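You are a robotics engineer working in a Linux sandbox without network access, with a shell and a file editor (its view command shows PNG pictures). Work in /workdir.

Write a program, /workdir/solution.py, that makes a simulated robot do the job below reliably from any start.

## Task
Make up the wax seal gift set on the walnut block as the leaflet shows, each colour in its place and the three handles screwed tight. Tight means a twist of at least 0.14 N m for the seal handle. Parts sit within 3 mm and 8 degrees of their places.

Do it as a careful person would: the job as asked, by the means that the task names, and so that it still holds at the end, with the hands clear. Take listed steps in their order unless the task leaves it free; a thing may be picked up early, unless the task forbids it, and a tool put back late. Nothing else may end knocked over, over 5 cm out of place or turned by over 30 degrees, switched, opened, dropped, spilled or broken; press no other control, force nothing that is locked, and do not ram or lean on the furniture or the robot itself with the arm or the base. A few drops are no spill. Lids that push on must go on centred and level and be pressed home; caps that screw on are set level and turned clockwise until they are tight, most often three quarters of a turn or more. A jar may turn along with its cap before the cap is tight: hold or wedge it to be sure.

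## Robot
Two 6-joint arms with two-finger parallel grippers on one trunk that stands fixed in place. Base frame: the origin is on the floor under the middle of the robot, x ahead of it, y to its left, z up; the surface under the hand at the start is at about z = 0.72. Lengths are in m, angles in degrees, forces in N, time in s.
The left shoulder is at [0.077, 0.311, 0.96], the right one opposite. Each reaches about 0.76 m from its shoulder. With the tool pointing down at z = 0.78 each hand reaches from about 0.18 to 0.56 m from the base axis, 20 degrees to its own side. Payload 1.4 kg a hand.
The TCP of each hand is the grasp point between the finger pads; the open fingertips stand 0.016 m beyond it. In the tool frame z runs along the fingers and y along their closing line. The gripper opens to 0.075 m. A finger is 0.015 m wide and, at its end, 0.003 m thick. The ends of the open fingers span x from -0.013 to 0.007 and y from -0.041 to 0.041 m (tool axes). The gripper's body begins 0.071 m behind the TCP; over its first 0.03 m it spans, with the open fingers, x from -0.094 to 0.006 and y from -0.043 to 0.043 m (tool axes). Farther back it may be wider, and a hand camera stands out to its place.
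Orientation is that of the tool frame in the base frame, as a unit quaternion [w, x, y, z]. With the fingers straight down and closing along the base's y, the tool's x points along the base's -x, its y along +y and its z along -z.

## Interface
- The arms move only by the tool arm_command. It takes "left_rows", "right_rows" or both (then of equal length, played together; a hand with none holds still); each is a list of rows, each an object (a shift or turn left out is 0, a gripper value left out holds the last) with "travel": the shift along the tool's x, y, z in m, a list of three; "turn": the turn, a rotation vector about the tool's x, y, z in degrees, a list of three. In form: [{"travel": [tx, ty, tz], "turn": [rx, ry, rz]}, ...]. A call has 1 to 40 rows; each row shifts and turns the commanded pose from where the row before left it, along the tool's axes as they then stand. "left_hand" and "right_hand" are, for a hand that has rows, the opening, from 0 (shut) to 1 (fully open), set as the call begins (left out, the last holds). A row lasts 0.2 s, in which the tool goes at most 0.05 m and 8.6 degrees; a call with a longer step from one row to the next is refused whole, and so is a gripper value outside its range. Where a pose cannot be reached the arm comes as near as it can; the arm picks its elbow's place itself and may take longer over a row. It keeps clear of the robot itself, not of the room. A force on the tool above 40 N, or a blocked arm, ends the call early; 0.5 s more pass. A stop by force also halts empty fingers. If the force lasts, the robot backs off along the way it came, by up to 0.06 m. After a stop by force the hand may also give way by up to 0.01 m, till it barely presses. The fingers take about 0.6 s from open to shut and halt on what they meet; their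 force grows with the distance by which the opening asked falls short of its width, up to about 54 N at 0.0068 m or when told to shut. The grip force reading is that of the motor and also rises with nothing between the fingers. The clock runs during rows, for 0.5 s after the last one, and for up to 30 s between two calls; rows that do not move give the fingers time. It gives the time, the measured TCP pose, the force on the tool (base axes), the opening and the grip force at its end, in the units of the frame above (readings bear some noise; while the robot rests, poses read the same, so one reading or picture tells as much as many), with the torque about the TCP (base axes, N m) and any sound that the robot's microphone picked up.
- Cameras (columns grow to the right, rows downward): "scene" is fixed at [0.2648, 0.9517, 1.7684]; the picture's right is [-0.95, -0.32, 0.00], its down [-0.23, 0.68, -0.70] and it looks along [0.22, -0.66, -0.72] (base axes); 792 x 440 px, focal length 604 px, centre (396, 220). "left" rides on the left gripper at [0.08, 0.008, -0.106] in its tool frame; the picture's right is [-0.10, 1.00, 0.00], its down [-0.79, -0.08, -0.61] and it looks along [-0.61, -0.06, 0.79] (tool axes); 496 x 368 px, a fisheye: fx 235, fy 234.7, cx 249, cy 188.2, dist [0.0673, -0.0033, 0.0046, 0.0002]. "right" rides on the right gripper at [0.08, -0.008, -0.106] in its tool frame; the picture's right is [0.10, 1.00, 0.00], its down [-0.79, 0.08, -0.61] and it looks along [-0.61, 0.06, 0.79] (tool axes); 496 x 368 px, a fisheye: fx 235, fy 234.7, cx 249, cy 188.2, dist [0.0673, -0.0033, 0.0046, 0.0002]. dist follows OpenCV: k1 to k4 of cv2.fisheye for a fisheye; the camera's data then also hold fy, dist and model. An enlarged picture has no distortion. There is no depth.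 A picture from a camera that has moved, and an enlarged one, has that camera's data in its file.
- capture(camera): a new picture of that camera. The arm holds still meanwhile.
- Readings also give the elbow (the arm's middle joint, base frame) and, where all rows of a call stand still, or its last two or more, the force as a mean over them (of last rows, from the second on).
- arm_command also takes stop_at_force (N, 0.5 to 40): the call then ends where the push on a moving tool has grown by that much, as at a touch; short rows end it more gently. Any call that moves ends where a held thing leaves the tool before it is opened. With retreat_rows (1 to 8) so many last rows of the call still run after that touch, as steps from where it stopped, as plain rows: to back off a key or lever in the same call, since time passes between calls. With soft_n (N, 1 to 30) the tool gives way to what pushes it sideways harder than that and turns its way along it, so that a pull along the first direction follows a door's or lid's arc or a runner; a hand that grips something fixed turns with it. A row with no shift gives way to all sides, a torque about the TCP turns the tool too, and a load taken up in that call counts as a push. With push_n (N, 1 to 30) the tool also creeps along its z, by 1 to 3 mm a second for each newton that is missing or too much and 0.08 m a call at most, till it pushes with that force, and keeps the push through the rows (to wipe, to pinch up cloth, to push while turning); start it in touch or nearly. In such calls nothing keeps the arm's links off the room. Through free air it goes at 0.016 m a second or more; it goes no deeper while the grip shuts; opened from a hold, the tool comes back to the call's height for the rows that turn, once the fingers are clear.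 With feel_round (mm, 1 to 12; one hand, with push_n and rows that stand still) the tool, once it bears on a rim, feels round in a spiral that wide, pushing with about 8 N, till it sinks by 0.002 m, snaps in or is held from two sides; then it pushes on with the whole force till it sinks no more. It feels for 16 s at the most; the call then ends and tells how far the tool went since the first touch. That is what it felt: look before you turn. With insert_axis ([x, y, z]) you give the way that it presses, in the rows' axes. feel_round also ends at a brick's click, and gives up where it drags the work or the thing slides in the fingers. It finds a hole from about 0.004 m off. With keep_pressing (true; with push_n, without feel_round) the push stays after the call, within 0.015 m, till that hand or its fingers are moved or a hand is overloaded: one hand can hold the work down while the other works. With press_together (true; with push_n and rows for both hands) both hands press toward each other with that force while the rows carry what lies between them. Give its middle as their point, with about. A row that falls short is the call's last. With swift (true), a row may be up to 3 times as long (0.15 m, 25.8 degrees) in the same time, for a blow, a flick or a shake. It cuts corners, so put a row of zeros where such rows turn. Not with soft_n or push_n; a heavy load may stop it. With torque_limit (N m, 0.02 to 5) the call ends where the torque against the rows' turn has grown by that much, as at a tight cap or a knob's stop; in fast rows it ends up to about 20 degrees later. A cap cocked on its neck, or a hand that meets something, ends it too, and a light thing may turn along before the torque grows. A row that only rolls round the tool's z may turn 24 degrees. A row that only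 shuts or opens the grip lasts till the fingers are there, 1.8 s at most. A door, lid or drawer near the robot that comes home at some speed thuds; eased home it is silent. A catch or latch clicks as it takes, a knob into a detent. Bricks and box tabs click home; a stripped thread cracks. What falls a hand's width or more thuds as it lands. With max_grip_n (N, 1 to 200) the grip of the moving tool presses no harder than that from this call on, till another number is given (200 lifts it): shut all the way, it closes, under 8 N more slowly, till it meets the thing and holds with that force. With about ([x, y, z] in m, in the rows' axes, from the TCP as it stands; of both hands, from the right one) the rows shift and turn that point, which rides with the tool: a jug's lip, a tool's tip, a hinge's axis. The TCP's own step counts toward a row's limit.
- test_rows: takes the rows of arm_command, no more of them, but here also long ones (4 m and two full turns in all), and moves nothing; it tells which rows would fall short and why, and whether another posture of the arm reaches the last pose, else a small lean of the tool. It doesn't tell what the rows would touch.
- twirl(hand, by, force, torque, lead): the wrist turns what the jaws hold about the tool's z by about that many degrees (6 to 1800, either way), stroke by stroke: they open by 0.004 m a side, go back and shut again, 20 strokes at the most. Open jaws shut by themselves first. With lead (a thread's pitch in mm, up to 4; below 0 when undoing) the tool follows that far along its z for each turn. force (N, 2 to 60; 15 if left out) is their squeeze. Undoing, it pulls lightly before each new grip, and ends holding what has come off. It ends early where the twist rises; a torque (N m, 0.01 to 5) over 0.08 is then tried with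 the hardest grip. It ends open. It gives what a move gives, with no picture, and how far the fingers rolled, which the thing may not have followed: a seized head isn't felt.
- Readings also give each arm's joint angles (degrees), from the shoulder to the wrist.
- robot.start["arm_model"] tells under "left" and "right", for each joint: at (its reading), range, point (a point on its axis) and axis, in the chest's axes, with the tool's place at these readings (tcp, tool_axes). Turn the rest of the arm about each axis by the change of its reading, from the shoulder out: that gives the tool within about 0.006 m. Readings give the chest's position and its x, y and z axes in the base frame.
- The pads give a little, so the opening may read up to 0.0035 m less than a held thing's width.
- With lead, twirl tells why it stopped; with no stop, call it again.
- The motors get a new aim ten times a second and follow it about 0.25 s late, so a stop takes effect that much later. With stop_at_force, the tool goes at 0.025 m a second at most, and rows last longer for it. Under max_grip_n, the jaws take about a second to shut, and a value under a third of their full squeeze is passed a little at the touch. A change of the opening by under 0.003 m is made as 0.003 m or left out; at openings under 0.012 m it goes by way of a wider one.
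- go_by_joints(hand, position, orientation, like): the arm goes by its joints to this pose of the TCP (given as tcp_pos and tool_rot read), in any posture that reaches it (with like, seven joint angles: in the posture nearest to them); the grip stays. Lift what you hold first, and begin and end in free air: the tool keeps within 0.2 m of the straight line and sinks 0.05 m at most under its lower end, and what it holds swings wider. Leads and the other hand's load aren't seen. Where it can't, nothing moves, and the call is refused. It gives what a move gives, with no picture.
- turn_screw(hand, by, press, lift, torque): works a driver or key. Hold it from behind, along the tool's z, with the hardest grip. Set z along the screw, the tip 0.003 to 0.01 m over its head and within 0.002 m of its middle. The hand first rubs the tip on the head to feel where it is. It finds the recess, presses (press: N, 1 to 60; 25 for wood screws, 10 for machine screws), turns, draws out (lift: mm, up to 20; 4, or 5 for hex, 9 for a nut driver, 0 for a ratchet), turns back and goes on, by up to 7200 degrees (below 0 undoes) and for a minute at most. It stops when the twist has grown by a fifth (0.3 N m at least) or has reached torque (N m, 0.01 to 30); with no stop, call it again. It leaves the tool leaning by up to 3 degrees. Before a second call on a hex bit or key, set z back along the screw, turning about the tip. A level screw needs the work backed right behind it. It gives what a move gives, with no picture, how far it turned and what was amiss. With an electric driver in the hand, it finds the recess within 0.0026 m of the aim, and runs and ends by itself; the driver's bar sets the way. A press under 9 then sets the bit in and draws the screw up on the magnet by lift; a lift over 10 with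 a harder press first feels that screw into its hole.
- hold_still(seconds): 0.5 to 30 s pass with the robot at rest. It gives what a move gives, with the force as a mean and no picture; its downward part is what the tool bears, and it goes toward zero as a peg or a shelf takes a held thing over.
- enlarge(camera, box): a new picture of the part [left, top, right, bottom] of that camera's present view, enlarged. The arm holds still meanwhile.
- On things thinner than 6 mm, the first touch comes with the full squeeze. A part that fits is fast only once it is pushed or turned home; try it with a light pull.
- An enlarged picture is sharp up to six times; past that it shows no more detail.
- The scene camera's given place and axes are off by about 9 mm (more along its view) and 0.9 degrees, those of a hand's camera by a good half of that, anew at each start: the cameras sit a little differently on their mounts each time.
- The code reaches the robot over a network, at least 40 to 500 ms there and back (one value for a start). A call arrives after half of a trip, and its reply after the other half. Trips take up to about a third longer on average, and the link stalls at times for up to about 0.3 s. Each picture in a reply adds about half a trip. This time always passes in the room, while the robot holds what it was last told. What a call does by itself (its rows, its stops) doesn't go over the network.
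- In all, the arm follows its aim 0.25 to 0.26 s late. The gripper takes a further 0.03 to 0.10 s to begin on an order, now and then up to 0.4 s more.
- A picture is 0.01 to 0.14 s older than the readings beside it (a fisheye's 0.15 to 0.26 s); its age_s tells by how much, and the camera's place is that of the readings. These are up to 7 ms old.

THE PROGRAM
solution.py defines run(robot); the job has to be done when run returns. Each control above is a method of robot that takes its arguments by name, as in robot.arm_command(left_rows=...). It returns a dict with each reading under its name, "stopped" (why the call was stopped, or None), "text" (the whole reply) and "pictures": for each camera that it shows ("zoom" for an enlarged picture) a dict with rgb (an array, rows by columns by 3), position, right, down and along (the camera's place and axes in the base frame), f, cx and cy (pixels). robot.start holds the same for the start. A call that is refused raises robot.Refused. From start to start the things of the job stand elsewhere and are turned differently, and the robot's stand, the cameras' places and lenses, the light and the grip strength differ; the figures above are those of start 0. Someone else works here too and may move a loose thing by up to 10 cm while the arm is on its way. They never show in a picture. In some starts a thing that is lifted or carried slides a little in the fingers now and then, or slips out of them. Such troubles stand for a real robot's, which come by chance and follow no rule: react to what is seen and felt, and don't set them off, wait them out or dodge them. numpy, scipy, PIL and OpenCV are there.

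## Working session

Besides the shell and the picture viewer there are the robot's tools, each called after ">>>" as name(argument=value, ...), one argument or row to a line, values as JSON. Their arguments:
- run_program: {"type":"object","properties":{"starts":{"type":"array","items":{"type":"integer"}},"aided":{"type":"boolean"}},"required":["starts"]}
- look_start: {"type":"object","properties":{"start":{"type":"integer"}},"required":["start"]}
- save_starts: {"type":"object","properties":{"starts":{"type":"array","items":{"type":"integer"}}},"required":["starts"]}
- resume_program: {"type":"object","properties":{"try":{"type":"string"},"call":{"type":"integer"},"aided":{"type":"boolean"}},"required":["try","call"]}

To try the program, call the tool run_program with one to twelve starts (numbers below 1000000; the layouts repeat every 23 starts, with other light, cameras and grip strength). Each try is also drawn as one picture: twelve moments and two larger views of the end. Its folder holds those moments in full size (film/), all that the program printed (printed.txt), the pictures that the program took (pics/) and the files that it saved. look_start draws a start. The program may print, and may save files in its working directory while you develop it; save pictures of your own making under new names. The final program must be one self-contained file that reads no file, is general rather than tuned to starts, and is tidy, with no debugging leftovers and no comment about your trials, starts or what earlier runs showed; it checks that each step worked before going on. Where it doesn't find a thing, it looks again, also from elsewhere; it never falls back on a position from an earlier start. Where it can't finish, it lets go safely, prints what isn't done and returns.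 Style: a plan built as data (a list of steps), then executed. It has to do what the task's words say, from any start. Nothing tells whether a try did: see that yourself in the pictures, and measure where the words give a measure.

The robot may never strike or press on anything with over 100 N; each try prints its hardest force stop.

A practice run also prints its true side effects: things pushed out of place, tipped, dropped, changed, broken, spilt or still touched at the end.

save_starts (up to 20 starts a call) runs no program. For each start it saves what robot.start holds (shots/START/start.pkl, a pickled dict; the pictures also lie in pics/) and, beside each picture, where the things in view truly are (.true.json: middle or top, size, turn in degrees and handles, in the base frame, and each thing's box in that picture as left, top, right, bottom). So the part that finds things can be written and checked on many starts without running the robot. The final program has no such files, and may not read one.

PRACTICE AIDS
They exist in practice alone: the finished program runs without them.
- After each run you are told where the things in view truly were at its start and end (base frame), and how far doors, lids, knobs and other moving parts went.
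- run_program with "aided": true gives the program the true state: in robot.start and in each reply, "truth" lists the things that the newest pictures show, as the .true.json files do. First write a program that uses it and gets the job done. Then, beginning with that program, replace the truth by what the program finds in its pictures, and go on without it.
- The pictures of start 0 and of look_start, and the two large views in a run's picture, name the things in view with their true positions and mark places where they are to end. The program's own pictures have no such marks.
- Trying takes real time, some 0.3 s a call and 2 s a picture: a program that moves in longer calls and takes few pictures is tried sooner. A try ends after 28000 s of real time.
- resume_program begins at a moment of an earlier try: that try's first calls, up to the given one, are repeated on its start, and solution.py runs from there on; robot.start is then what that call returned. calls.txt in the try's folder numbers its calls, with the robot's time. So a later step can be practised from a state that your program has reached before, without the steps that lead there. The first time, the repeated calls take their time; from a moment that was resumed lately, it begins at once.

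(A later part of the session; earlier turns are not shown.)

View /workdir/runs/043_start22/film.png

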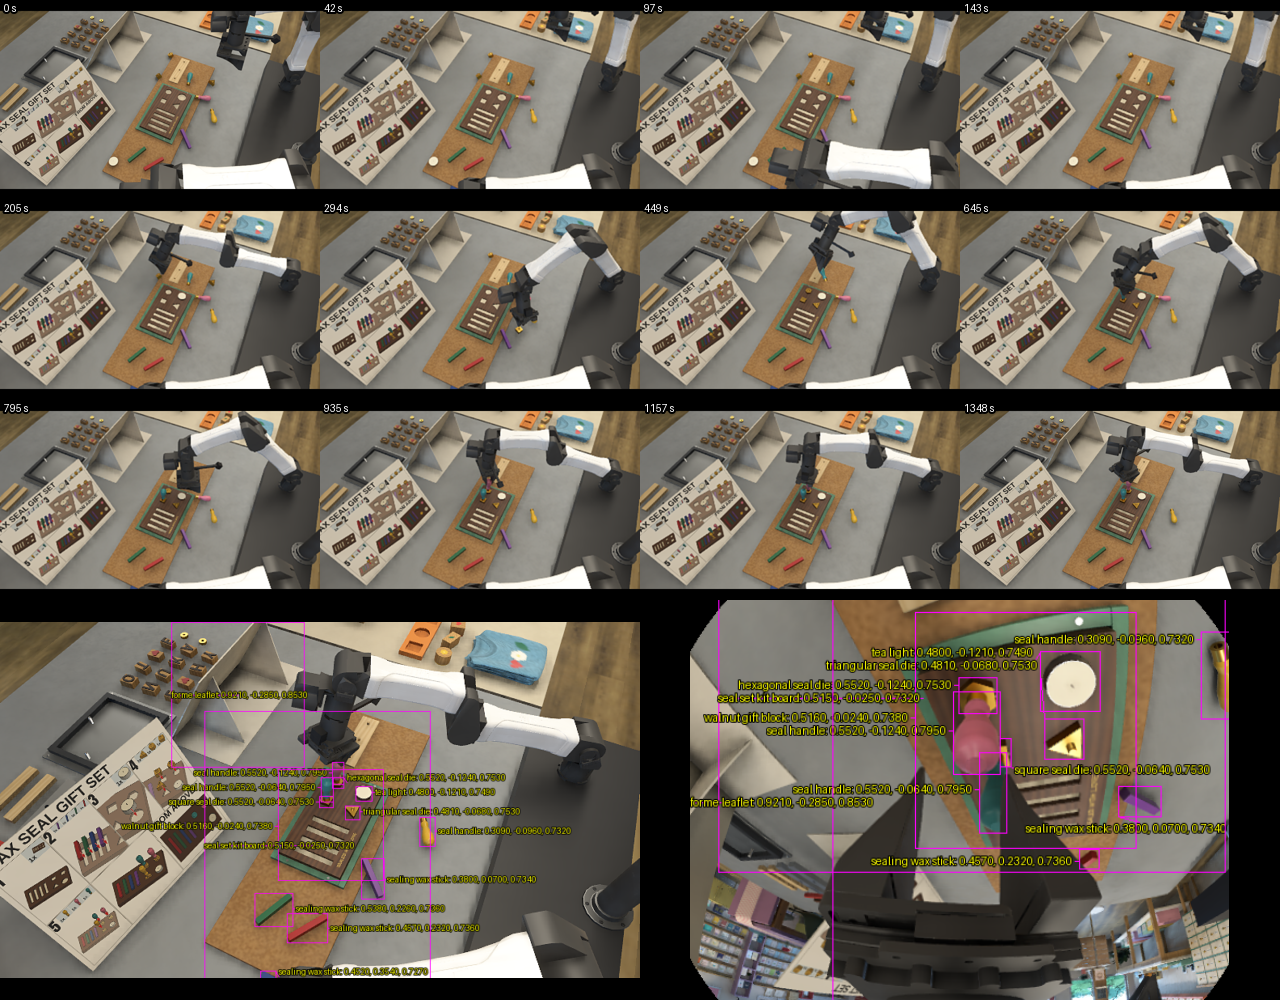

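```bash
cd /workdir/dev; wc -l geo.py vis.py things.py hand.py see.py plan.py work.py job.py; cat work.py
```

```text
  210 geo.py
  150 vis.py
  213 things.py
  281 hand.py
  267 see.py
  218 plan.py
  522 work.py
   54 job.py
 1915 total


# ---------------------------------------------------------------- the work

ON_STUD, SCREWED_HOME, STUD_TOP = 21 * MM, 16 * MM, 25 * MM
PRESS, FARTHER = 5 * MM, (0, 0, 4, 0, -3, 8)
STROKE_OPENING, STROKE_GRIP, STROKE_PACE, TWIST = 43 * MM, 45, 6, 0.2


def seat_of(pocket):
    return shift(np.r_[np.array(POCKETS[pocket][0]) * MM, -POCKET_DEPTH])


def highest_corner(form, T, goal):
    """How far the underside of a part is above where it belongs, at the most."""
    home = apply(nearest_turn(form, goal, T), form.shape.corners)
    return (apply(T, form.shape.corners) - home)[home[:, 2] < goal[2, 3] + MM, 2].max()


def spiral(radius):
    """Level shifts that wind outward to a radius in mm."""
    return [0.24 * MM * a * np.array([np.cos(a), np.sin(a), 0]) for a in np.sqrt(np.arange(0, (radius / 0.24) ** 2, 11))]


def resting_pose(hand):
    return hand.base @ tool_pose([0.3, 0.45 * SIDE[hand.name], 0.96])


class Bench:
    """The two hands, and what they know of the things on the table."""

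    def __init__(self, robot):
        self.hands = [Hand(robot, name) for name in SIDE]
        self.sightings, self.placed, self.upset, self.failed_grips, self.misses = [], {}, set(), [], Counter()

    def fixed(self, but=()):
        return [(PARTS[name].form.shape, T) for name, T in self.placed.items() if name not in but]

    def loose(self, but=None):
        return [(s.part.form.shape, s.pose) for s in self.sightings if s is not but and s.score > LIKELY]

    def things(self):
        return self.fixed() + self.loose()

    # Getting about

    def travel(self, hand, T, opening=None):
        """Brings a hand to a pose, with the other hand out of the way."""
        for other in self.hands:
            if other is not hand:
                self.park(other)
        self.fly(hand, T, opening)

    def fly(self, hand, T, opening=None):
        """Moves as high over the things as it has to."""
        obstacles, hand.error = Obstacles(self.things()), np.zeros((2, 3))
        paths = [hand.arc(*[shift(Z * max(0, level - P[2, 3])) @ P for P in (hand.pose, T)], T)
                 for level in (-1, 0.06, 0.1, 0.14, 0.19)]
        hand.follow(min(paths, key=lambda path: obstacles.risk(hand, path, max(opening or 0, hand.width))), opening=opening)

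    def park(self, hand):
        if not hand.parked:
            self.fly(hand, resting_pose(hand))
            hand.parked = True

    def withdraw(self, hand):
        up = hovering(hand.pose, HOVER)
        hand.move(up if hand.room(up) > 5 else hand.pose @ shift(-HOVER * Z))

    # Looking

    def observe(self, hand, point, radius, doubtful=(), anchor=True, by_board=False):
        """Takes a picture, and corrects the hand's pose by the block and the parts that are surely in their places.

        If asked to, it makes do with the board where the block does not show."""
        view, sure = hand.look(point, radius), [name for name in self.placed if name not in doubtful]
        blockers = hand.gripper() + hand.carried() + self.loose() + self.fixed(but=sure)
        tool, shown = localise(view, hand.pose, point, self.fixed(but=doubtful), blockers)
        if shown:
            hand.correct(tool, anchor=anchor and shown > 0.25)
        elif by_board and (found := orient(view, hand.pose, point, self.fixed(), blockers)):
            hand.correct(*found)
        view.pose = hand.pose @ hand.mount
        return view

    def search(self, hand, point, radius):
        """Looks for loose parts round a point and brings the sightings up to date."""
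        view, blockers = self.observe(hand, point, radius, by_board=True), hand.gripper() + self.fixed()
        found = detect(view, [p for p in PARTS.values() if p.name not in self.placed], blockers, self.sightings)

        def in_plain_view(s):
            corners = apply(s.pose, s.part.form.shape.corners)
            return (length(corners - view.eye).max() < CLOSE + 0.05 and view.shows(view.pixels(corners), 15).all()
                    and view.hidden(corners + 4 * MM * Z, blockers + [(RAISED, HERE)]).mean() < 0.2)

        def worth(s):
            return s.score / (s.distance + 0.3)

        self.sightings = [s for s in self.sightings if not in_plain_view(s)]
        for new in found:
            rivals = [s for s in self.sightings if s not in found and s.part.colour == new.part.colour
                      and length(middle_of(s.part, s.pose) - middle_of(new.part, new.pose))
                      < 0.55 * (s.part.form.shape.radius + new.part.form.shape.radius)]
            if all(worth(new) > 0.8 * worth(s) for s in rivals):
                self.sightings = [s for s in self.sightings if s not in rivals] + [new]
        return found

    def face(self, point, distance, aside=0):
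        """Brings the hand that has the best view of a point there."""
        things, options = self.fixed() + [(RAISED, HERE)], []
        things = [(shape, T) for shape, T in things if shape.distance(apply(inv(T), point)) > 0]
        obstacles = Obstacles(self.things())
        for hand in self.hands:
            across = max(0, -SIDE[hand.name] * apply(inv(hand.base), point)[1])
            for cost, T in hand.vantages(point, distance, aside):
                eye = (T @ hand.mount)[:3, 3]
                cost += any(shape.entry(apply(inv(P), eye), apply(inv(P), point[None])) < 0.9 for shape, P in things)
                cost += 10 * obstacles.risk_at(T, hand.width) + 0.3 * hand.parked + 3 * across
                options.append((cost, hand, T))
        if not options:
            return None
        _, hand, T = min(options, key=lambda o: o[0])
        self.travel(hand, T)
        return hand

    def look_at(self, point, distance, radius, aside=0):
        hand = self.face(point, distance, aside)
        return self.search(hand, point, radius) if hand else []

    def take_bearings(self, hand, point, distance, aside):
        """Searches a picture for the whole block, and tells whether the hand has learnt from it."""
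        for _, T in hand.vantages(point, distance, aside)[:1]:
            hand.follow(hand.arc(T))
            view = hand.look(point, 0.19)
            block, score = max((fit(view, FIXTURE, T, 3, 10, hand.gripper(), view.likeness("pale"), 14)
                                for T in search_block(view, point)), key=lambda f: f[1])
            if score > 0.45 and (not hand.anchors or alike(block, HERE, 60, 12)):
                tool = inv(block) @ hand.pose
                if not hand.anchors:
                    hand.base = inv(shift(block[:3, 3]) @ turn(Z * bearing(block[:3, 0])))
                hand.correct(tool)
                hand.error = np.zeros((2, 3))
                return True
        return False

    def find_block(self):
        """Each hand finds how its camera sits, and sees the block from several sides."""
        for hand in self.hands:
            hand.follow(hand.arc(resting_pose(hand)), opening=FULL_OPENING)
        for hand in self.hands:
            calibrated = bool(hand.anchors) or hand.calibrate()
            for x, y, aside in ((0.54, 0.03, 0), (0.54, 0.03, 20), (0.5, 0.2, 0), (0.5, -0.12, 0), (0.38, 0.03, 0)):
                point = np.array([x, y * SIDE[hand.name], 0.72 - TABLE])
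                if not calibrated:
                    hand.follow(hand.arc(tool_pose([0.35, point[1] + 0.15 * SIDE[hand.name], 0.96], aside)))
                    calibrated = hand.calibrate()
                if calibrated and not hand.anchors:
                    self.take_bearings(hand, point, 0.42, aside)
            if not hand.anchors:
                raise Setback("the block was not found")
            for distance, aside in ((0.32, 35), (0.32, -35), (0.25, 0)):
                self.take_bearings(hand, np.zeros(3), distance, aside * SIDE[hand.name])
            self.park(hand)

    def survey(self, aside=0):
        for x, y in ((0.11, 0.13), (0.11, 0.39), (-0.16, 0.39), (-0.16, 0.13),
                     (-0.16, -0.13), (-0.16, -0.39), (0.11, -0.39), (0.11, -0.13)):
            self.look_at(np.array([x, y, -15 * MM]), 0.36, 0.165, aside)

    def find(self, part):
        """Looks closely wherever a part may be, from several sides, till it is seen well."""
        for aside, enough in ((0, 0.38), (35, 0.32), (-35, 0.26)):
            tried = []
            if aside:
                self.survey(aside / 2)
            for _ in range(5):
                leads = [s for s in self.sightings if s.part.colour == part.colour
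                         and all(length(middle_of(s.part, s.pose) - p) > 0.03 for p in tried)]
                if not leads:
                    break
                lead = max(leads, key=lambda s: s.score + 1 if s.part is part else s.distance - s.score)
                spot = middle_of(lead.part, lead.pose)
                found = self.look_at(spot, 0.2, 0.06 if lead.score > LIKELY else 0.12, aside)
                good = [s for s in found if s.part is part and s.score > enough]
                if good:
                    return max(good, key=lambda s: s.score)
                near = [s for s in found if s.part.colour == part.colour and length(middle_of(s.part, s.pose) - spot) < 0.03]
                if not any(s.score > LIKELY for s in near):
                    self.look_at(spot, 0.34, 0.17, aside)
                tried.append(spot)
        raise Setback(f"the {part.name} was not found")

    def watch(self, hand, point=None, first=False):
        """Looks how the part sits in the fingers, and tells its pose."""
        part, hold, _ = hand.load
        point = middle_of(part, hand.pose @ inv(hold)) if point is None else point
        view = self.observe(hand, point, part.form.shape.radius + 0.03)
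        T, score = in_fingers(view, part, hand.pose @ inv(hold), hand.pose, hand.gripper() + self.fixed(),
                              firm=part.form is HANDLE and not first)
        if score < 0.22:
            raise Setback(f"the {part.name} does not show in the fingers")
        hand.load = hand.load._replace(hold=inv(T) @ hand.pose)
        return T

    def sits(self, view, hand, name, slack=0):
        """Whether a picture shows a part where it was put."""
        part, goal = PARTS[name], self.placed[name]
        T, score = refit(view, part, goal, hand.gripper() + self.fixed([name]), 3, [1.5, 1.5, 3])
        return score > 0.3 and astray(view, part.form, T, goal) < part.form.play + slack

    def amiss(self, *names, slack=0):
        """The parts that are not in their places, after looks from other sides too where that is in doubt."""
        places = {name: middle_of(PARTS[name], self.placed[name]) for name in names if name in self.placed}
        amiss = []
        for half in (-1, 1):
            doubtful = [name for name in places if places[name][1] * half > 0]
            for aside in (0, 35, -35):
                middle = np.mean([places[name] for name in doubtful], 0) if doubtful else None
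                if doubtful and (hand := self.face(middle, 0.24, aside)):
                    view = self.observe(hand, middle, 0.085, doubtful)
                    doubtful = [name for name in doubtful if not self.sits(view, hand, name, slack)]
            amiss += doubtful
        return amiss

    def check(self, *names):
        """A part that is out of place counts as loose again; a handle, or a die under one, as not yet tight."""
        amiss = self.amiss(*names)
        for name, T in [(name, self.placed[name]) for name in amiss]:
            handles = {other for other, P in self.placed.items() if PARTS[other].form is HANDLE and length(P[:2, 3] - T[:2, 3]) < 0.01}
            self.upset |= handles
            if not handles:
                self.lose(PARTS[name], T)
        if amiss:
            raise Setback(f"not in place: {', '.join(amiss)}")

    def lose(self, part, T):
        """Notes where to look first for a part that is loose."""
        self.placed.pop(part.name, None)
        self.upset.add(part.name)
        middle = middle_of(part, T)
        self.sightings.append(Sighting(part, shift(Z * min(0, 0.03 - GROUND.gap(middle))) @ T, LIKELY, CLOSE))

    # Handling

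    def approach(self, part, goal):
        """Brings an open hand over a part, ready for a grip from which there is a way to the goal.

        With every new look it becomes less ready to change over to another grip. A grip from over which the part
        looks quite different, or does not show, counts as failed."""
        seen, hand, route = self.find(part), None, Route(part.form, goal, self.hands)
        for resolve in (0, 1.5, 3, 6, 9, 12, 15):
            def surcharge(candidate, T):
                failed = sum(3.0 * alike(T, other, 25, 25) for other in self.failed_grips)
                return failed - (0 if candidate is not hand else resolve * alike(hovering(T, HOVER), hand.pose, 20, 14))

            route.obstacles = Obstacles(self.fixed() + self.loose(but=seen))
            take = route.take(seen.pose, surcharge)
            if take.cost == np.inf:
                raise Setback(f"there is no way to grip the {part.name}")
            over = hovering(seen.pose @ take.grip, HOVER)
            if take.hand is hand and alike(over, hand.pose, 20, 14):
                return take, seen, route
            hand = take.hand
            self.travel(hand, over, take.opening)
            found = self.search(hand, middle_of(part, seen.pose), 0.075)
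            found = [s for s in found if s.part is part and s.score > max(LIKELY, 0.5 * seen.score)]
            if all(part.form.apart(s.pose, seen.pose) > 60 for s in found):
                self.failed_grips.append(seen.pose @ take.grip)
            if found:
                seen = max(found, key=lambda s: s.score)
            else:
                self.lose(part, seen.pose)
                seen, hand = self.find(part), None
        raise Setback(f"the {part.name} is not seen the same way twice")

    def scoop(self, hand, form, grip, take):
        """With slanting jaws, sets the lower fingertip on the ground, slides it up to a part and keeps it down."""
        side = -int(np.sign(grip[2, 1]))
        finger = apply(grip @ shift(side * Y * take.opening / 2), FINGERS[side].corners)
        ahead = unit(-side * grip[:3, 1] * [1, 1, 0])
        touching = shift(-Z * (SURFACE.gap(finger).min() + MM)) @ grip
        path = [shift(ahead * mm * MM) @ touching for mm in form.scooping]
        hand.follow(between(hand.pose, path[0], 4 * MM) + path, pressing=True)
        for mm in (3, 5, 7):
            if hand.read("contact_force")[2] < 9:
                hand.follow([shift(-Z * mm * MM) @ path[-1]], pressing=True)

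    def draw_near(self, rake, T):
        path = [T @ P for P in rake.path]
        down, up = ([shift(Z * mm * MM) @ P for mm in range(3, 25, 3)] for P in (path[0], path[-1]))
        rake.hand.move(down[-1], 10 * MM)
        rake.hand.follow(down[::-1] + path + up)

    def pick_up(self, part, goal):
        """Takes a part. Where grips keep missing, it tries farther and nearer, which the camera is least sure of."""
        for _ in range(8):
            take, seen, route = self.approach(part, goal)
            if isinstance(take, Take):
                break
            self.draw_near(take, seen.pose)
        else:
            raise Setback(f"the {part.name} stays out of reach")
        hand, grip = take.hand, seen.pose @ take.grip
        sight = unit(middle_of(part, seen.pose) - (hand.pose @ hand.mount)[:3, 3])
        grip = shift(sight * FARTHER[self.misses[part.name] % len(FARTHER)] * MM) @ grip
        self.failed_grips.append(grip)
        self.misses[part.name] += 1
        hand.move(hovering(grip, 24 * MM), opening=take.opening)
        if take.makeshift and abs(grip[2, 1]) > 0.38:
            self.scoop(hand, part.form, grip, take)
        else:
            hand.move(grip, 5 * MM, stop_at_force=10)
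        hand.shut(part.form.squeeze)
        give = part.form.squeeze * PAD_GIVE
        excess = hand.width + give - take.width
        if not -3.5 < excess / MM < (6.5 if take.makeshift else 3.5):
            raise Setback(f"the fingers have missed the {part.name}")
        hand.load = Load(part, take.hold, take.width + excess / 2)
        self.sightings = [s for s in self.sightings if s is not seen and (s.part is not part or s.score > LIKELY)]
        hand.move(shift(0.015 * Z) @ hovering(hand.pose, HOVER - 0.015))
        hand.load = Load(part, part.form.as_felt(take.hold, hand.width + give), hand.width + give)
        self.watch(hand, first=True)
        self.failed_grips.pop()
        del self.misses[part.name]
        return take, route

    def release(self, hand):
        hand.open(hand.load.width + 2 * NARROW_GAP + MM)
        self.withdraw(hand)

    def set_down(self, hand, T):
        part, hold, _ = hand.load
        self.travel(hand, shift(Z * 0.04) @ T @ hold)
        with suppress(Setback):
            self.watch(hand)
        hand.move(shift(Z * 0.02) @ T @ hand.load.hold)
        lowest = apply(T, part.form.shape.corners)[:, 2].min()
        hand.move(shift(Z * (TABLE - PRESS - lowest)) @ T @ hand.load.hold, 4 * MM, pressing=True)
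        self.release(hand)
        self.lose(part, T)

    def fetch(self, part, goal):
        """Gets a part into a hand in such a way that it can be put at its goal."""
        for _ in range(5):
            take, route = self.pick_up(part, goal)
            hand = take.hand
            T, arrived = route.put(hand, hand.load.hold, hand.load.width, take.makeshift)
            if T is None:
                raise Setback(f"the {part.name} is held awkwardly")
            if arrived:
                return hand, T
            self.set_down(hand, T)
        raise Setback(f"the {part.name} does not come to lie handily")

    def gather(self):
        """Brings in the handles that lie far off or behind the block, while none stands on it in the arms' way."""
        def awkward(point):
            return remote(self.hands, point) or (point[0] > 0.075 and abs(point[1]) < 0.15)

        for part in [part for part in PARTS.values() if part.form is HANDLE]:
            seen = max((s for s in self.sightings if s.part is part), key=lambda s: s.score, default=None)
            if seen and awkward(middle_of(part, seen.pose)):
                take, route = self.pick_up(part, seat_of("square pocket") @ shift(Z * ON_STUD))
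                T, _ = route.put(take.hand, take.hand.load.hold, take.hand.load.width, makeshift=True)
                if T is None:
                    raise Setback(f"there is no place for the {part.name}")
                self.set_down(take.hand, T)

    def insert(self, hand, goal, depth):
        """Lines the held part up over its goal, where a rim stands this high, and lowers it home.

        A stick that catches on the rim with one end is tried again toward the other. Otherwise a part that catches
        feels round, also nearer and farther, which the camera is least sure of."""
        part, obstacles, spot = hand.load.part, Obstacles(self.things()), middle_of(hand.load.part, goal)
        aside, downhill = np.zeros(3), None

        def above(height):
            return shift(Z * height + aside) @ goal @ hand.load.hold

        self.travel(hand, above(depth + 25 * MM))
        T = self.watch(hand)
        away = unit((spot - (hand.pose @ hand.mount)[:3, 3]) * [1, 1, 0])
        for farther, radius in ((0, 0), (0, 3), (0, 4.5), (-2, 3), (4, 3), (-2, 4.5)):
            step, radius = (farther * away, radius) if downhill is None else (2 * downhill, 0)
            goal, aside = nearest_turn(part.form, goal, T), aside + step * MM
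            if hand.room(above(0)) < 2 or obstacles.crowding(above(depth - MM)[None], *np.full((2, 1), hand.width)) == np.inf:
                break
            hand.follow([above(depth + mm * MM) for mm in (14, 9, 4)])
            self.watch(hand, spot)
            down = [above(z) for z in np.linspace(depth + 3 * MM, depth - PRESS, 4)]
            hand.follow(down + [shift(p) @ down[-1] for p in spiral(radius)] + [above(-2.5 * MM)], pressing=True)
            T = self.watch(hand, spot)
            if highest_corner(part.form, T, goal) < depth / 2 and length(middle_of(part, T)[:2] - spot[:2]) < 5 * MM:
                return goal
            downhill = -np.sign(T[2, 0] * T[0, 0]) * X if part.form is STICK and abs(T[2, 0]) > 0.03 else None
        if part.form is HANDLE or highest_corner(part.form, T, goal) > depth + 3 * MM:
            raise Setback(f"the {part.name} does not go in")
        return goal

    def put(self, name, goal, depth):
        part = PARTS[name]
        hand, goal = self.fetch(part, goal)
        self.placed[name] = self.insert(hand, goal, depth)
        self.sightings = [s for s in self.sightings if s.part is not part]
        self.release(hand)
        return hand

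    def lay(self, name, pocket):
        if name not in self.placed:
            hand, part = self.put(name, seat_of(pocket), POCKET_DEPTH), PARTS[name]
            view = self.observe(hand, middle_of(part, self.placed[name]), part.form.shape.radius + 0.03, [name])
            if not self.sits(view, hand, name):
                self.check(name)

    def recover(self):
        """After a setback, sets down what is still held and takes the hands out of the things."""
        for hand in self.hands:
            if hand.holding:
                with suppress(Setback):
                    self.put_aside(hand)
            if hand.holding:
                with suppress(Setback):
                    hand.move(shift(Z * (TABLE - hand.pose[2, 3])) @ hand.pose, 5 * MM, stop_at_force=8, pressing=True)
            if hand.load:
                self.lose(hand.load.part, hand.carried()[0][1])
            if hand.anchors and not hand.parked:
                with suppress(Setback):
                    hand.open(max(hand.width + 8 * MM, 15 * MM))
                    self.withdraw(hand)

    def put_aside(self, hand):
        hand.move(shift(Z * 0.03) @ hand.pose)
        part, hold, width = hand.load
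        T, _ = Route(part.form, HERE, self.hands, Obstacles(self.things())).put(hand, hold, width, makeshift=True)
        if T is not None:
            self.set_down(hand, T)

    # Screwing

    def in_sight(self, eye, name, die, radius):
        """Whether the other parts leave a view of where a handle meets its die."""
        joint = apply(self.placed[die], ring(polygon(4, radius), SCREWED_HOME))
        return not concealed(eye, joint, self.fixed([name, die])).any()

    def stroke(self, name, die):
        """The hand and the poses for a long clockwise stroke round a standing handle, with steep fingers if possible."""
        obstacles, options = Obstacles(self.fixed([name]) + self.loose()), []
        bulb = shift(np.r_[self.placed[name][:2, 3], 58 * MM + (ON_STUD + SCREWED_HOME) / 2 - POCKET_DEPTH])
        for hand, lean in product(self.hands, range(10, 56, 5)):
            poses = np.array([bulb @ tool_pose([0, 0, 0], heading, lean) @ shift(-PADS) for heading in range(720, 0, -6)])
            free = (hand.room(poses) > 12) & (hand.angles(poses)[:, 2] > BENT_ELBOW) & (hand.room(poses @ shift(-HOVER * Z)) > 6)
            free[free] = obstacles.crowding(poses[free], *np.outer([STROKE_OPENING, 27 * MM], np.ones(free.sum()))) < 2.5
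            for first, last in np.flatnonzero(np.diff(np.r_[False, free, False])).reshape(-1, 2):
                spare = max(0, last - first - 25) // 2
                run = poses[first + spare:last - spare]
                while len(run) and not self.in_sight((run[-1] @ hand.mount)[:3, 3], name, die, 11 * MM):
                    run = run[:-1]
                options += [(min(len(run), 25) - np.interp(lean, [0, 40, 55], [0, 5, 16]), hand, run)] * int(len(run) > 5)
        if not options:
            raise Setback(f"there is no room to turn the {name}")
        return max(options, key=lambda o: o[0])[1:]

    def examine(self, hand, name, die):
        """Looks how far a handle has gone down on its die, unless another part is in the way."""
        seat, blockers = self.placed[die], hand.gripper() + self.fixed([name, die])
        view = self.observe(hand, seat[:3, 3] + 0.03 * Z, 0.06, [name], anchor=False)
        if self.in_sight(view.eye, name, die, 6 * MM):
            D, _ = refit(view, PARTS[die], seat, blockers + [(HANDLE.shape, self.placed[name])], 4, [0.7, 0.7, 3], np.zeros(3))
            H, score = refit(view, PARTS[name], D @ inv(seat) @ self.placed[name], blockers, 3, [0.4, 0.4, 3], np.zeros(3))
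            if score < LIKELY:
                raise Setback(f"the {name} does not show on its die")
            self.placed[name] = seat @ shift(Z * np.clip((inv(D) @ H)[2, 3], SCREWED_HOME, ON_STUD))

    def is_down(self, name, die):
        return self.placed[name][2, 3] - self.placed[die][2, 3] < SCREWED_HOME + 1.5 * MM

    def rehearse(self, hand, poses, name, die):
        """Goes backward along a stroke with open fingers, and tells the poses to aim at so as to follow it truly."""
        self.travel(hand, poses[-1] @ shift(-HOVER * Z), STROKE_OPENING)
        self.examine(hand, name, die)
        marks, errors = [len(poses) - 1, len(poses) // 2, 0], []
        for last, mark in zip(marks[:1] + marks, marks):
            hand.follow(between(hand.pose, poses[last], 10 * MM) + list(poses[mark:last][::-1]), STROKE_PACE)
            self.examine(hand, name, die)
            errors.append(hand.error)
        errors = interp1d(marks, errors, axis=0)(range(len(poses)))
        return np.array([nudged(T, *-error) for T, error in zip(poses, errors)])

    def twist(self, hand, poses, piece):
        """Turns through a stroke piece by piece, and tells how far it got and whether the handle withstood."""
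        for end in range(piece, len(poses) + piece - 1, piece):
            hand.follow(shift(-Z * PRESS) @ poses[end - piece + 1:end + 1], STROKE_PACE, pressing=True)
            if hand.read("wrist_torque")[2] > TWIST:
                return end, True
        return len(poses), False

    def screw_on(self, name, die):
        """Sets a handle on its die's stud and turns it stroke by stroke, till it has twice withstood the twist."""
        if self.amiss(name, slack=6 * MM):
            self.lose(PARTS[name], self.placed[name])
            self.check(die)
        if die not in self.placed:
            raise Setback(f"the {die} is not in its pocket")
        if name not in self.placed:
            self.put(name, self.placed[die] @ shift(Z * ON_STUD), STUD_TOP - ON_STUD)
        hand, poses = self.stroke(name, die)
        poses, stops, turned = self.rehearse(hand, poses, name, die), 0, 0
        while turned < 3000 and stops < 4:
            hand.error = np.zeros((2, 3))
            hand.shut(STROKE_GRIP if turned < 2000 else 200)
            if abs(hand.width - 26 * MM) > 3 * MM:
                raise Setback(f"the fingers have missed the {name}")
            end, withstood = self.twist(hand, poses, 5 if stops or self.is_down(name, die) else len(poses))
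            hand.open(STROKE_OPENING)
            self.examine(hand, name, die)
            stops, turned = (stops + 1) * withstood, turned + 6 * end
            if stops > 1 and self.is_down(name, die):
                self.placed[name] = self.placed[die] @ shift(Z * SCREWED_HOME)
                return self.withdraw(hand)
            hand.error = np.zeros((2, 3))
            hand.follow(poses[end::-1], STROKE_PACE)
        raise Setback(f"the {name} does not get tight")
```

```bash
cd /workdir/dev; cat hand.py; cat job.py
```

```text
# ---------------------------------------------------------------- the robot

SIDE = {"left": 1.0, "right": -1.0}
JOINT_RANGE = np.array([[-140, 140], [-88, 118], [16, 175], [-88, 88], [-88, 88], [-118, 118]], float)
UPPER_ARM, FOREARM, ELBOW_KINK, BENT_ELBOW = 0.264, 0.2523, 13.77, 45
WRIST = np.array([-0.044, 0, -0.1663])
PADS = np.array([-2, 0, 7]) * MM
FULL_OPENING, PAD_GIVE = 0.075, 0.033 * MM


def finger_solids(side):
    """A finger whose pad lies at y = 0, from sections (z, x from, x to, y from, y to)."""
    sections = [(16, -4.3, 5, 0, 2), (14, -6.8, 6.5, 0, 2.7), (-12, -29, 6.5, 0, 7.5), (-53, -80, 6.5, 3.8, 25)]
    corners = [[(x, side * y, z) for x in (a, b) for y in (c, d)] for z, a, b, c, d in sections]
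    return [Solid(np.concatenate(part) * MM) for part in (corners[:3], corners[2:])]


FINGERS = {side: Shape(*finger_solids(side)) for side in (-1, 1)}
PALM = Shape(box((-90, -43, -101), (8, 43, -62)))
BODY = Shape(*PALM.solids, box((55, -28, -135), (106, 28, -92)), prism(polygon(8, 30) - (44, 0), -330, -101))


def tool_pose(p, heading=0.0, lean=0.0):
    """Fingers down, turned to a heading and leaning out along it, with the camera behind."""
    return shift(p) @ turn(Z * heading) @ turn(Y * (180 - lean))


def hub(name):
    return np.array([0.06, 0.3 * SIDE[name], 0.96])


def joint_angles(name, T):
    x, z = T[..., :3, 0], T[..., :3, 2]
    wrist = T[..., :3, 3] + T[..., :3, :3] @ WRIST - hub(name)
    outward = unit(wrist * [1, 1, 0])
    pitch = np.arctan2((z * outward).sum(-1), z[..., 2]) % (2 * np.pi)
    out = (wrist * outward).sum(-1) - 0.02 - 0.074 * np.sin(pitch)
    up = wrist[..., 2] - 0.074 * np.cos(pitch)
    upper, fore = UPPER_ARM, FOREARM
    cosine = (out ** 2 + up ** 2 - upper ** 2 - fore ** 2) / (2 * upper * fore)
    bend = np.arccos(np.clip(cosine, -1, 1))
    shoulder = np.arctan2(out, up) - np.arctan2(fore * np.sin(bend), upper + fore * np.cos(bend))
    elbow = bend + np.radians(ELBOW_KINK)
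    level = np.cos(pitch)[..., None] * outward - np.sin(pitch)[..., None] * Z
    return np.degrees(np.stack([
        np.arctan2(wrist[..., 1], wrist[..., 0]), shoulder, elbow - np.maximum(cosine - 1, 0), pitch - shoulder - elbow,
        np.arcsin(np.clip((z * np.cross(Z, outward)).sum(-1), -1, 1)),
        np.arctan2((np.cross(level, x) * z).sum(-1), (level * x).sum(-1))], -1))


def pose_at(name, angles):
    base, shoulder, elbow, wrist, side, roll = angles
    arm = shift(hub(name)) @ turn(Z * base) @ shift(0.02 * X) @ turn(Y * shoulder)
    arm = arm @ shift(UPPER_ARM * Z) @ turn(Y * (elbow - ELBOW_KINK)) @ shift(FOREARM * Z) @ turn(Y * (wrist + ELBOW_KINK))
    return arm @ shift(0.074 * Z) @ turn(-X * side) @ turn(Z * roll) @ shift(-WRIST)


def bent(name, T, by):
    """Where a tool pose goes when the joints turn on by some degrees."""
    angles = joint_angles(name, T)
    return pose_at(name, angles + by) @ inv(pose_at(name, angles)) @ T


def blend(A, B, part):
    rotation, travel = offset(A, B)
    return nudged(A, rotation * part, travel * part)


def between(A, B, step=0.04, degrees=7.5):
    rotation, travel = offset(A, B)
    count = int(max(1, np.ceil(length(travel) / step), np.ceil(length(rotation) / degrees)))
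    return [blend(A, B, (i + 1) / count) for i in range(count)]


def paced(name, chain, pace):
    """The rows, call by call, that go along a chain of poses with a gentle start and end.

    No joint turns faster than the pace, and the elbow the slower the straighter it is."""
    angles = joint_angles(name, np.array(chain))
    angles[:, 2] = 100 * np.log(np.maximum(angles[:, 2] - ELBOW_KINK, 8))
    turns = abs(np.diff(angles, axis=0)).max(1).clip(0, 60)
    clock, ramp = np.r_[0, np.cumsum(np.maximum(1, turns / pace))], int(min(turns.max(), pace) / 2.5)
    calls = int(np.ceil(clock[-1] / (40 - ramp)))
    ticks = np.arange(int(np.ceil(clock[-1] / calls)) + ramp) + 1
    progress = np.r_[0, np.cumsum(np.tile(np.minimum(ticks, ticks[::-1]).clip(0, ramp + 1), calls))]
    places = np.interp(progress / progress[-1] * clock[-1], clock, range(len(chain)))
    poses = np.array([blend(chain[int(at)], chain[int(np.ceil(at))], at % 1) for at in places])
    rows = [{"travel": S[:3, 3].tolist(), "turn": turn_of(S).tolist()} for S in inv(poses[:-1]) @ poses[1:]]
    return [rows[i:i + len(ticks)] for i in range(0, len(rows), len(ticks))]


class Setback(Exception):
    """A step has not worked."""


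Load = namedtuple("Load", "part hold width")


class Hand:
    """One arm with its camera.

    Its poses are true ones in the block's frame. They follow from the readings by where the robot stands (base),
    what the joints' readings lack (bias) and what the last picture showed beyond that (error)."""

    def __init__(self, robot, name):
        self.robot, self.name, self.reply = robot, name, robot.start
        self.lens = robot.start["pictures"][name]
        self.base, self.bias, self.error = np.eye(4), np.zeros(6), np.zeros((2, 3))
        self.doubt, self.anchors = np.diag([30.0, 30, 30, 5, 3, 3, 3, 3, 3]) ** 2, []
        self.aim, self.load, self.parked = self.reading, None, False
        axes = np.array([self.lens[k] for k in ("right", "down", "along")]).T
        self.mount = inv(self.reading) @ frame(Rotation.from_matrix(axes).as_matrix(), self.lens["position"])

    def read(self, what):
        return self.reply[f"{self.name}_{what}"]

    @property
    def reading(self):
        return frame(Rotation.from_quat(np.roll(self.read("tool_rot"), -1)).as_matrix(), self.read("tcp_pos"))

    @property
    def pose(self):
        return nudged(self.reckoned(), *self.error)

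    @property
    def width(self):
        return self.read("width")

    @property
    def holding(self):
        return self.load is not None and self.width > 3 * MM

    def reckoned(self, more=0):
        return self.base @ bent(self.name, self.reading, self.bias + more)

    def as_read(self, T):
        return bent(self.name, inv(self.base) @ nudged(T, *-self.error), -self.bias)

    def correct(self, tool, vagueness=0, anchor=True):
        """Takes a pose for the true one, as far as it is neither vague nor unlikely.

        An anchor in a new posture also improves base and bias, by a Kalman step."""
        def gap(A, B):
            rotation, travel = offset(A, B)
            return np.r_[travel / MM, rotation]

        reckoned, angles = self.reckoned(), joint_angles(self.name, self.reading)
        H = np.c_[np.eye(6)[:, :3], np.transpose([gap(reckoned, self.reckoned(more)) for more in np.eye(6)])]
        expected = H @ self.doubt @ H.T + np.diag([1.5] * 3 + [0.45] * 3) ** 2
        weights, surprise = inv(expected + vagueness), gap(reckoned, tool)
        if np.any(vagueness) and surprise @ weights @ surprise > 25:
            return
        change = expected @ weights @ gap(self.pose, tool)
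        tool, at_ease = nudged(self.pose, change[3:], change[:3] * MM), length(offset(self.reading, self.aim)[1]) < 4 * MM
        if anchor and at_ease and all(abs(angles - other).max() > 8 for other in self.anchors):
            gain = self.doubt @ H.T @ weights
            step = gain @ surprise
            self.base, self.bias = shift(step[:3] * MM) @ self.base, self.bias + step[3:]
            self.doubt = self.doubt - gain @ H @ self.doubt
            self.anchors.append(angles)
        self.error = np.array(offset(self.reckoned(), tool))

    def outward(self, point):
        """The level way from the shoulder to a point."""
        return (point - apply(self.base, hub(self.name))) * [1, 1, 0]

    def angles(self, T):
        return joint_angles(self.name, inv(self.base) @ T) - self.bias

    def room(self, T):
        """Degrees left to the nearest joint's end or to the robot's body, or mm to the full reach; below zero it is out of reach."""
        angles = self.angles(T)
        inward, bend = -SIDE[self.name] * angles[..., 0], angles[..., 2] - ELBOW_KINK
        body = np.minimum(70 - inward, 170 - angles[..., 2] - np.maximum(inward, 12))
        joints = np.minimum(angles - JOINT_RANGE[:, 0], JOINT_RANGE[:, 1] - angles).min(-1)
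        return np.min([joints, body, 0.0157 * bend * abs(bend) + 2], 0)

    def gripper(self):
        return [(FINGERS[s], self.pose @ shift(s * Y * self.width / 2)) for s in (-1, 1)] + [(PALM, self.pose)]

    def carried(self):
        return [(self.load.part.form.shape, self.pose @ inv(self.load.hold))] if self.load else []

    def command(self, rows, opening=None, **options):
        if opening is not None:
            options[f"{self.name}_hand"] = float(np.clip(opening / FULL_OPENING, 0, 1))
        self.parked, self.reply = False, self.robot.arm_command(**{f"{self.name}_rows": rows}, **options)
        if self.reply["stopped"]:
            self.aim = self.reading
        if self.load and abs(self.width - self.load.width) > 5 * MM:
            self.load = self.load._replace(width=self.width)
            raise Setback(f"the {self.load.part.name} has slipped")
        if self.reply["stopped"] and "stop_at_force" not in options:
            raise Setback(f"the {self.name} arm was stopped: {self.reply['stopped']}")

    def settle(self):
        for _ in range(5):
            before = self.reading
            self.command([{}])
            if alike(self.reading, before, 0.4, 0.25):
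                return

    def follow(self, poses, pace=10, pressing=False, **options):
        """Leads the tool through poses. In free air, a part of what it then lags behind its aim is made up for."""
        chain = [self.aim]
        for T in poses if len(poses) else [self.pose]:
            chain += between(chain[-1], self.as_read(T), 0.047, 8.2)
        calls, self.aim = paced(self.name, chain, pace), chain[-1]
        for rows in calls:
            self.command(rows, **options)
            if self.reply["stopped"]:
                break
        self.settle()
        if not pressing:
            rotation, travel = offset(self.reading, self.aim)
            self.aim = nudged(self.reading, (0.7 * rotation).clip(-0.6, 0.6), (0.7 * travel).clip(-2 * MM, 2 * MM))

    def move(self, T, step=0.02, **options):
        self.follow(between(self.pose, T, step), **options)

    def shut(self, force):
        self.command([{}] * 3, 0, max_grip_n=force)

    def open(self, opening):
        self.load = None
        self.command([{}] * 3, opening)

    def arc(self, *vias):
        """Poses from here through some others with the joints turning evenly, within their ranges and the elbow bent."""
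        angles, path = self.angles(np.array([self.pose, *vias])), []
        on_way = angles[1:-1]
        on_way[:, 2] = np.maximum(on_way[:, 2], ELBOW_KINK)
        on_way[:, 1:4] += np.outer(np.maximum(BENT_ELBOW - on_way[:, 2], 0), [-0.5, 1, -0.5])
        on_way[:] = on_way.clip(JOINT_RANGE[:, 0] + 5, JOINT_RANGE[:, 1] - 5)
        for first, last in zip(angles, angles[1:]):
            count, excess = 1, 1
            while excess >= 1 and abs(last - first).max() > 0.1:
                count = int(np.ceil(count * excess * 1.01))
                poses = [self.base @ pose_at(self.name, q + self.bias) for q in np.linspace(first, last, count)]
                excess = max(max(length(r) / 8, length(p) / 0.045) for r, p in map(offset, poses, poses[1:]))
                path += poses[1:] * int(excess < 1)
        return path

    def vantages(self, point, distance, aside=0):
        """Poses that show a point above the fingertips, with costs that favour near and steep views."""
        found = []
        for factor, above, lean in product((1, 1.2, 1.45, 1.75), (21, 31), range(-10, 50, 5)):
            T = tool_pose([0, 0, 0], bearing(self.outward(point)) + aside, lean)
            sight = T @ self.mount @ turn(X * above) @ shift(Z * distance * factor)
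            T = shift(point - sight[:3, 3]) @ T
            if self.room(T) > 20:
                found.append((factor / abs(sight[2, 2]) ** 1.5 + 0.03 * above, T))
        return sorted(found, key=lambda f: f[0])

    def look(self, point, radius):
        """An enlarged picture of what lies round a point."""
        local = apply(inv(self.pose @ self.mount), point)
        off_axis = min(np.arctan2(length(local[:2]), local[2]), 1.0)
        bent = off_axis * np.polyval(np.r_[self.lens["dist"][::-1], 1], off_axis ** 2)
        pixel = unit(local[:2]) * bent * self.lens["f"] + [self.lens["cx"], self.lens["cy"]]
        half = np.clip(np.arctan2(radius, length(local)) * self.lens["f"], 40, 110)
        middle = np.clip(pixel, half, np.array(self.lens["rgb"].shape[1::-1]) - half)
        return self.enlarge(np.r_[middle - half, middle + half])

    def enlarge(self, window):
        picture = self.robot.enlarge(camera=self.name, box=[int(v) for v in window])["pictures"]["zoom"]
        return View(picture, self.pose @ self.mount)

    def calibrate(self):
        """Finds how the camera sits on its mount from where the open fingertips show."""
        view, tool = self.enlarge([149, 130, 349, 330]), self.pose
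        dark = np.clip((np.percentile(view.tone[..., 0], 85) - 0.35 - view.tone[..., 0]) / 0.4, 0, 1)
        fingers = Shape(*[Solid(s.corners + side * Y * self.width / 2) for side in FINGERS for s in FINGERS[side].solids])
        roots = [(Shape(box((-90, -80, -101), (8, 80, -35))), tool)]
        T, score = max((fit(view, fingers, tool @ shift(np.array([x, y, 0]) * MM), 0.2, 6, roots, dark, 14, tool, np.zeros(3))
                        for x, y in product(range(-10, 11, 5), repeat=2)), key=lambda f: f[1])
        if score > 0.35:
            self.mount = inv(T @ shift(0.9 * MM * Z)) @ view.pose
        return score > 0.35


# ---------------------------------------------------------------- the job

Step = namedtuple("Step", "aim action arguments", defaults=[()])

STICKS = {"red stick": "slot 1", "green stick": "slot 2", "blue stick": "slot 3", "purple stick": "slot 4"}
LIGHT = {"tea light": "round pocket"}
DIES = {f"{shape} die": f"{shape} pocket" for shape in ("square", "hexagonal", "triangular")}
SEALS = {"teal handle": "square die", "pink handle": "hexagonal die", "yellow handle": "triangular die"}

PLAN = [
    Step("the block found", Bench.find_block),
    Step("the table looked over", Bench.survey),
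    *[Step(f"the {name} in {slot}", Bench.lay, (name, slot)) for name, slot in STICKS.items()],
    Step("the sticks checked", Bench.check, (*STICKS,)),
    *[Step(f"the {name} in the {pocket}", Bench.lay, (name, pocket)) for name, pocket in {**LIGHT, **DIES}.items()],
    Step("the tea light and the dies checked", Bench.check, (*LIGHT, *DIES)),
    Step("the handles within easy reach", Bench.gather),
    *[Step(f"the {name} tight on the {die}", Bench.screw_on, (name, die)) for name, die in SEALS.items()],
    Step("the whole set checked", Bench.check, (*PARTS,)),
]
ROUNDS = (8, 12)


def attempt(bench, step):
    try:
        step.action(bench, *step.arguments)
        return True
    except Exception as trouble:
        print(f"Setback on the way to {step.aim}: {trouble}")
        with suppress(Exception):
            bench.recover()
        return False


def run(robot):
    """Always does the first step that is still open; a part that comes loose opens its steps again.

    A step that has failed too often is left for the next round."""
    bench, done, failures = Bench(robot), set(), Counter()
    for limit in ROUNDS:
        while step := next((s for s in (PLAN if PLAN[0] in done else PLAN[:1]) if s not in done and failures[s] < limit), None):
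            worked = attempt(bench, step)
            failures[step] += not worked
            done = {s for s in done if bench.upset.isdisjoint(s.arguments)} | ({step} if worked else set())
            bench.upset.clear()
    for hand in bench.hands:
        with suppress(Setback, robot.Refused):
            if hand.anchors:
                bench.park(hand)
    for step in PLAN:
        if step not in done:
            print(f"Not done: {step.aim}")
```

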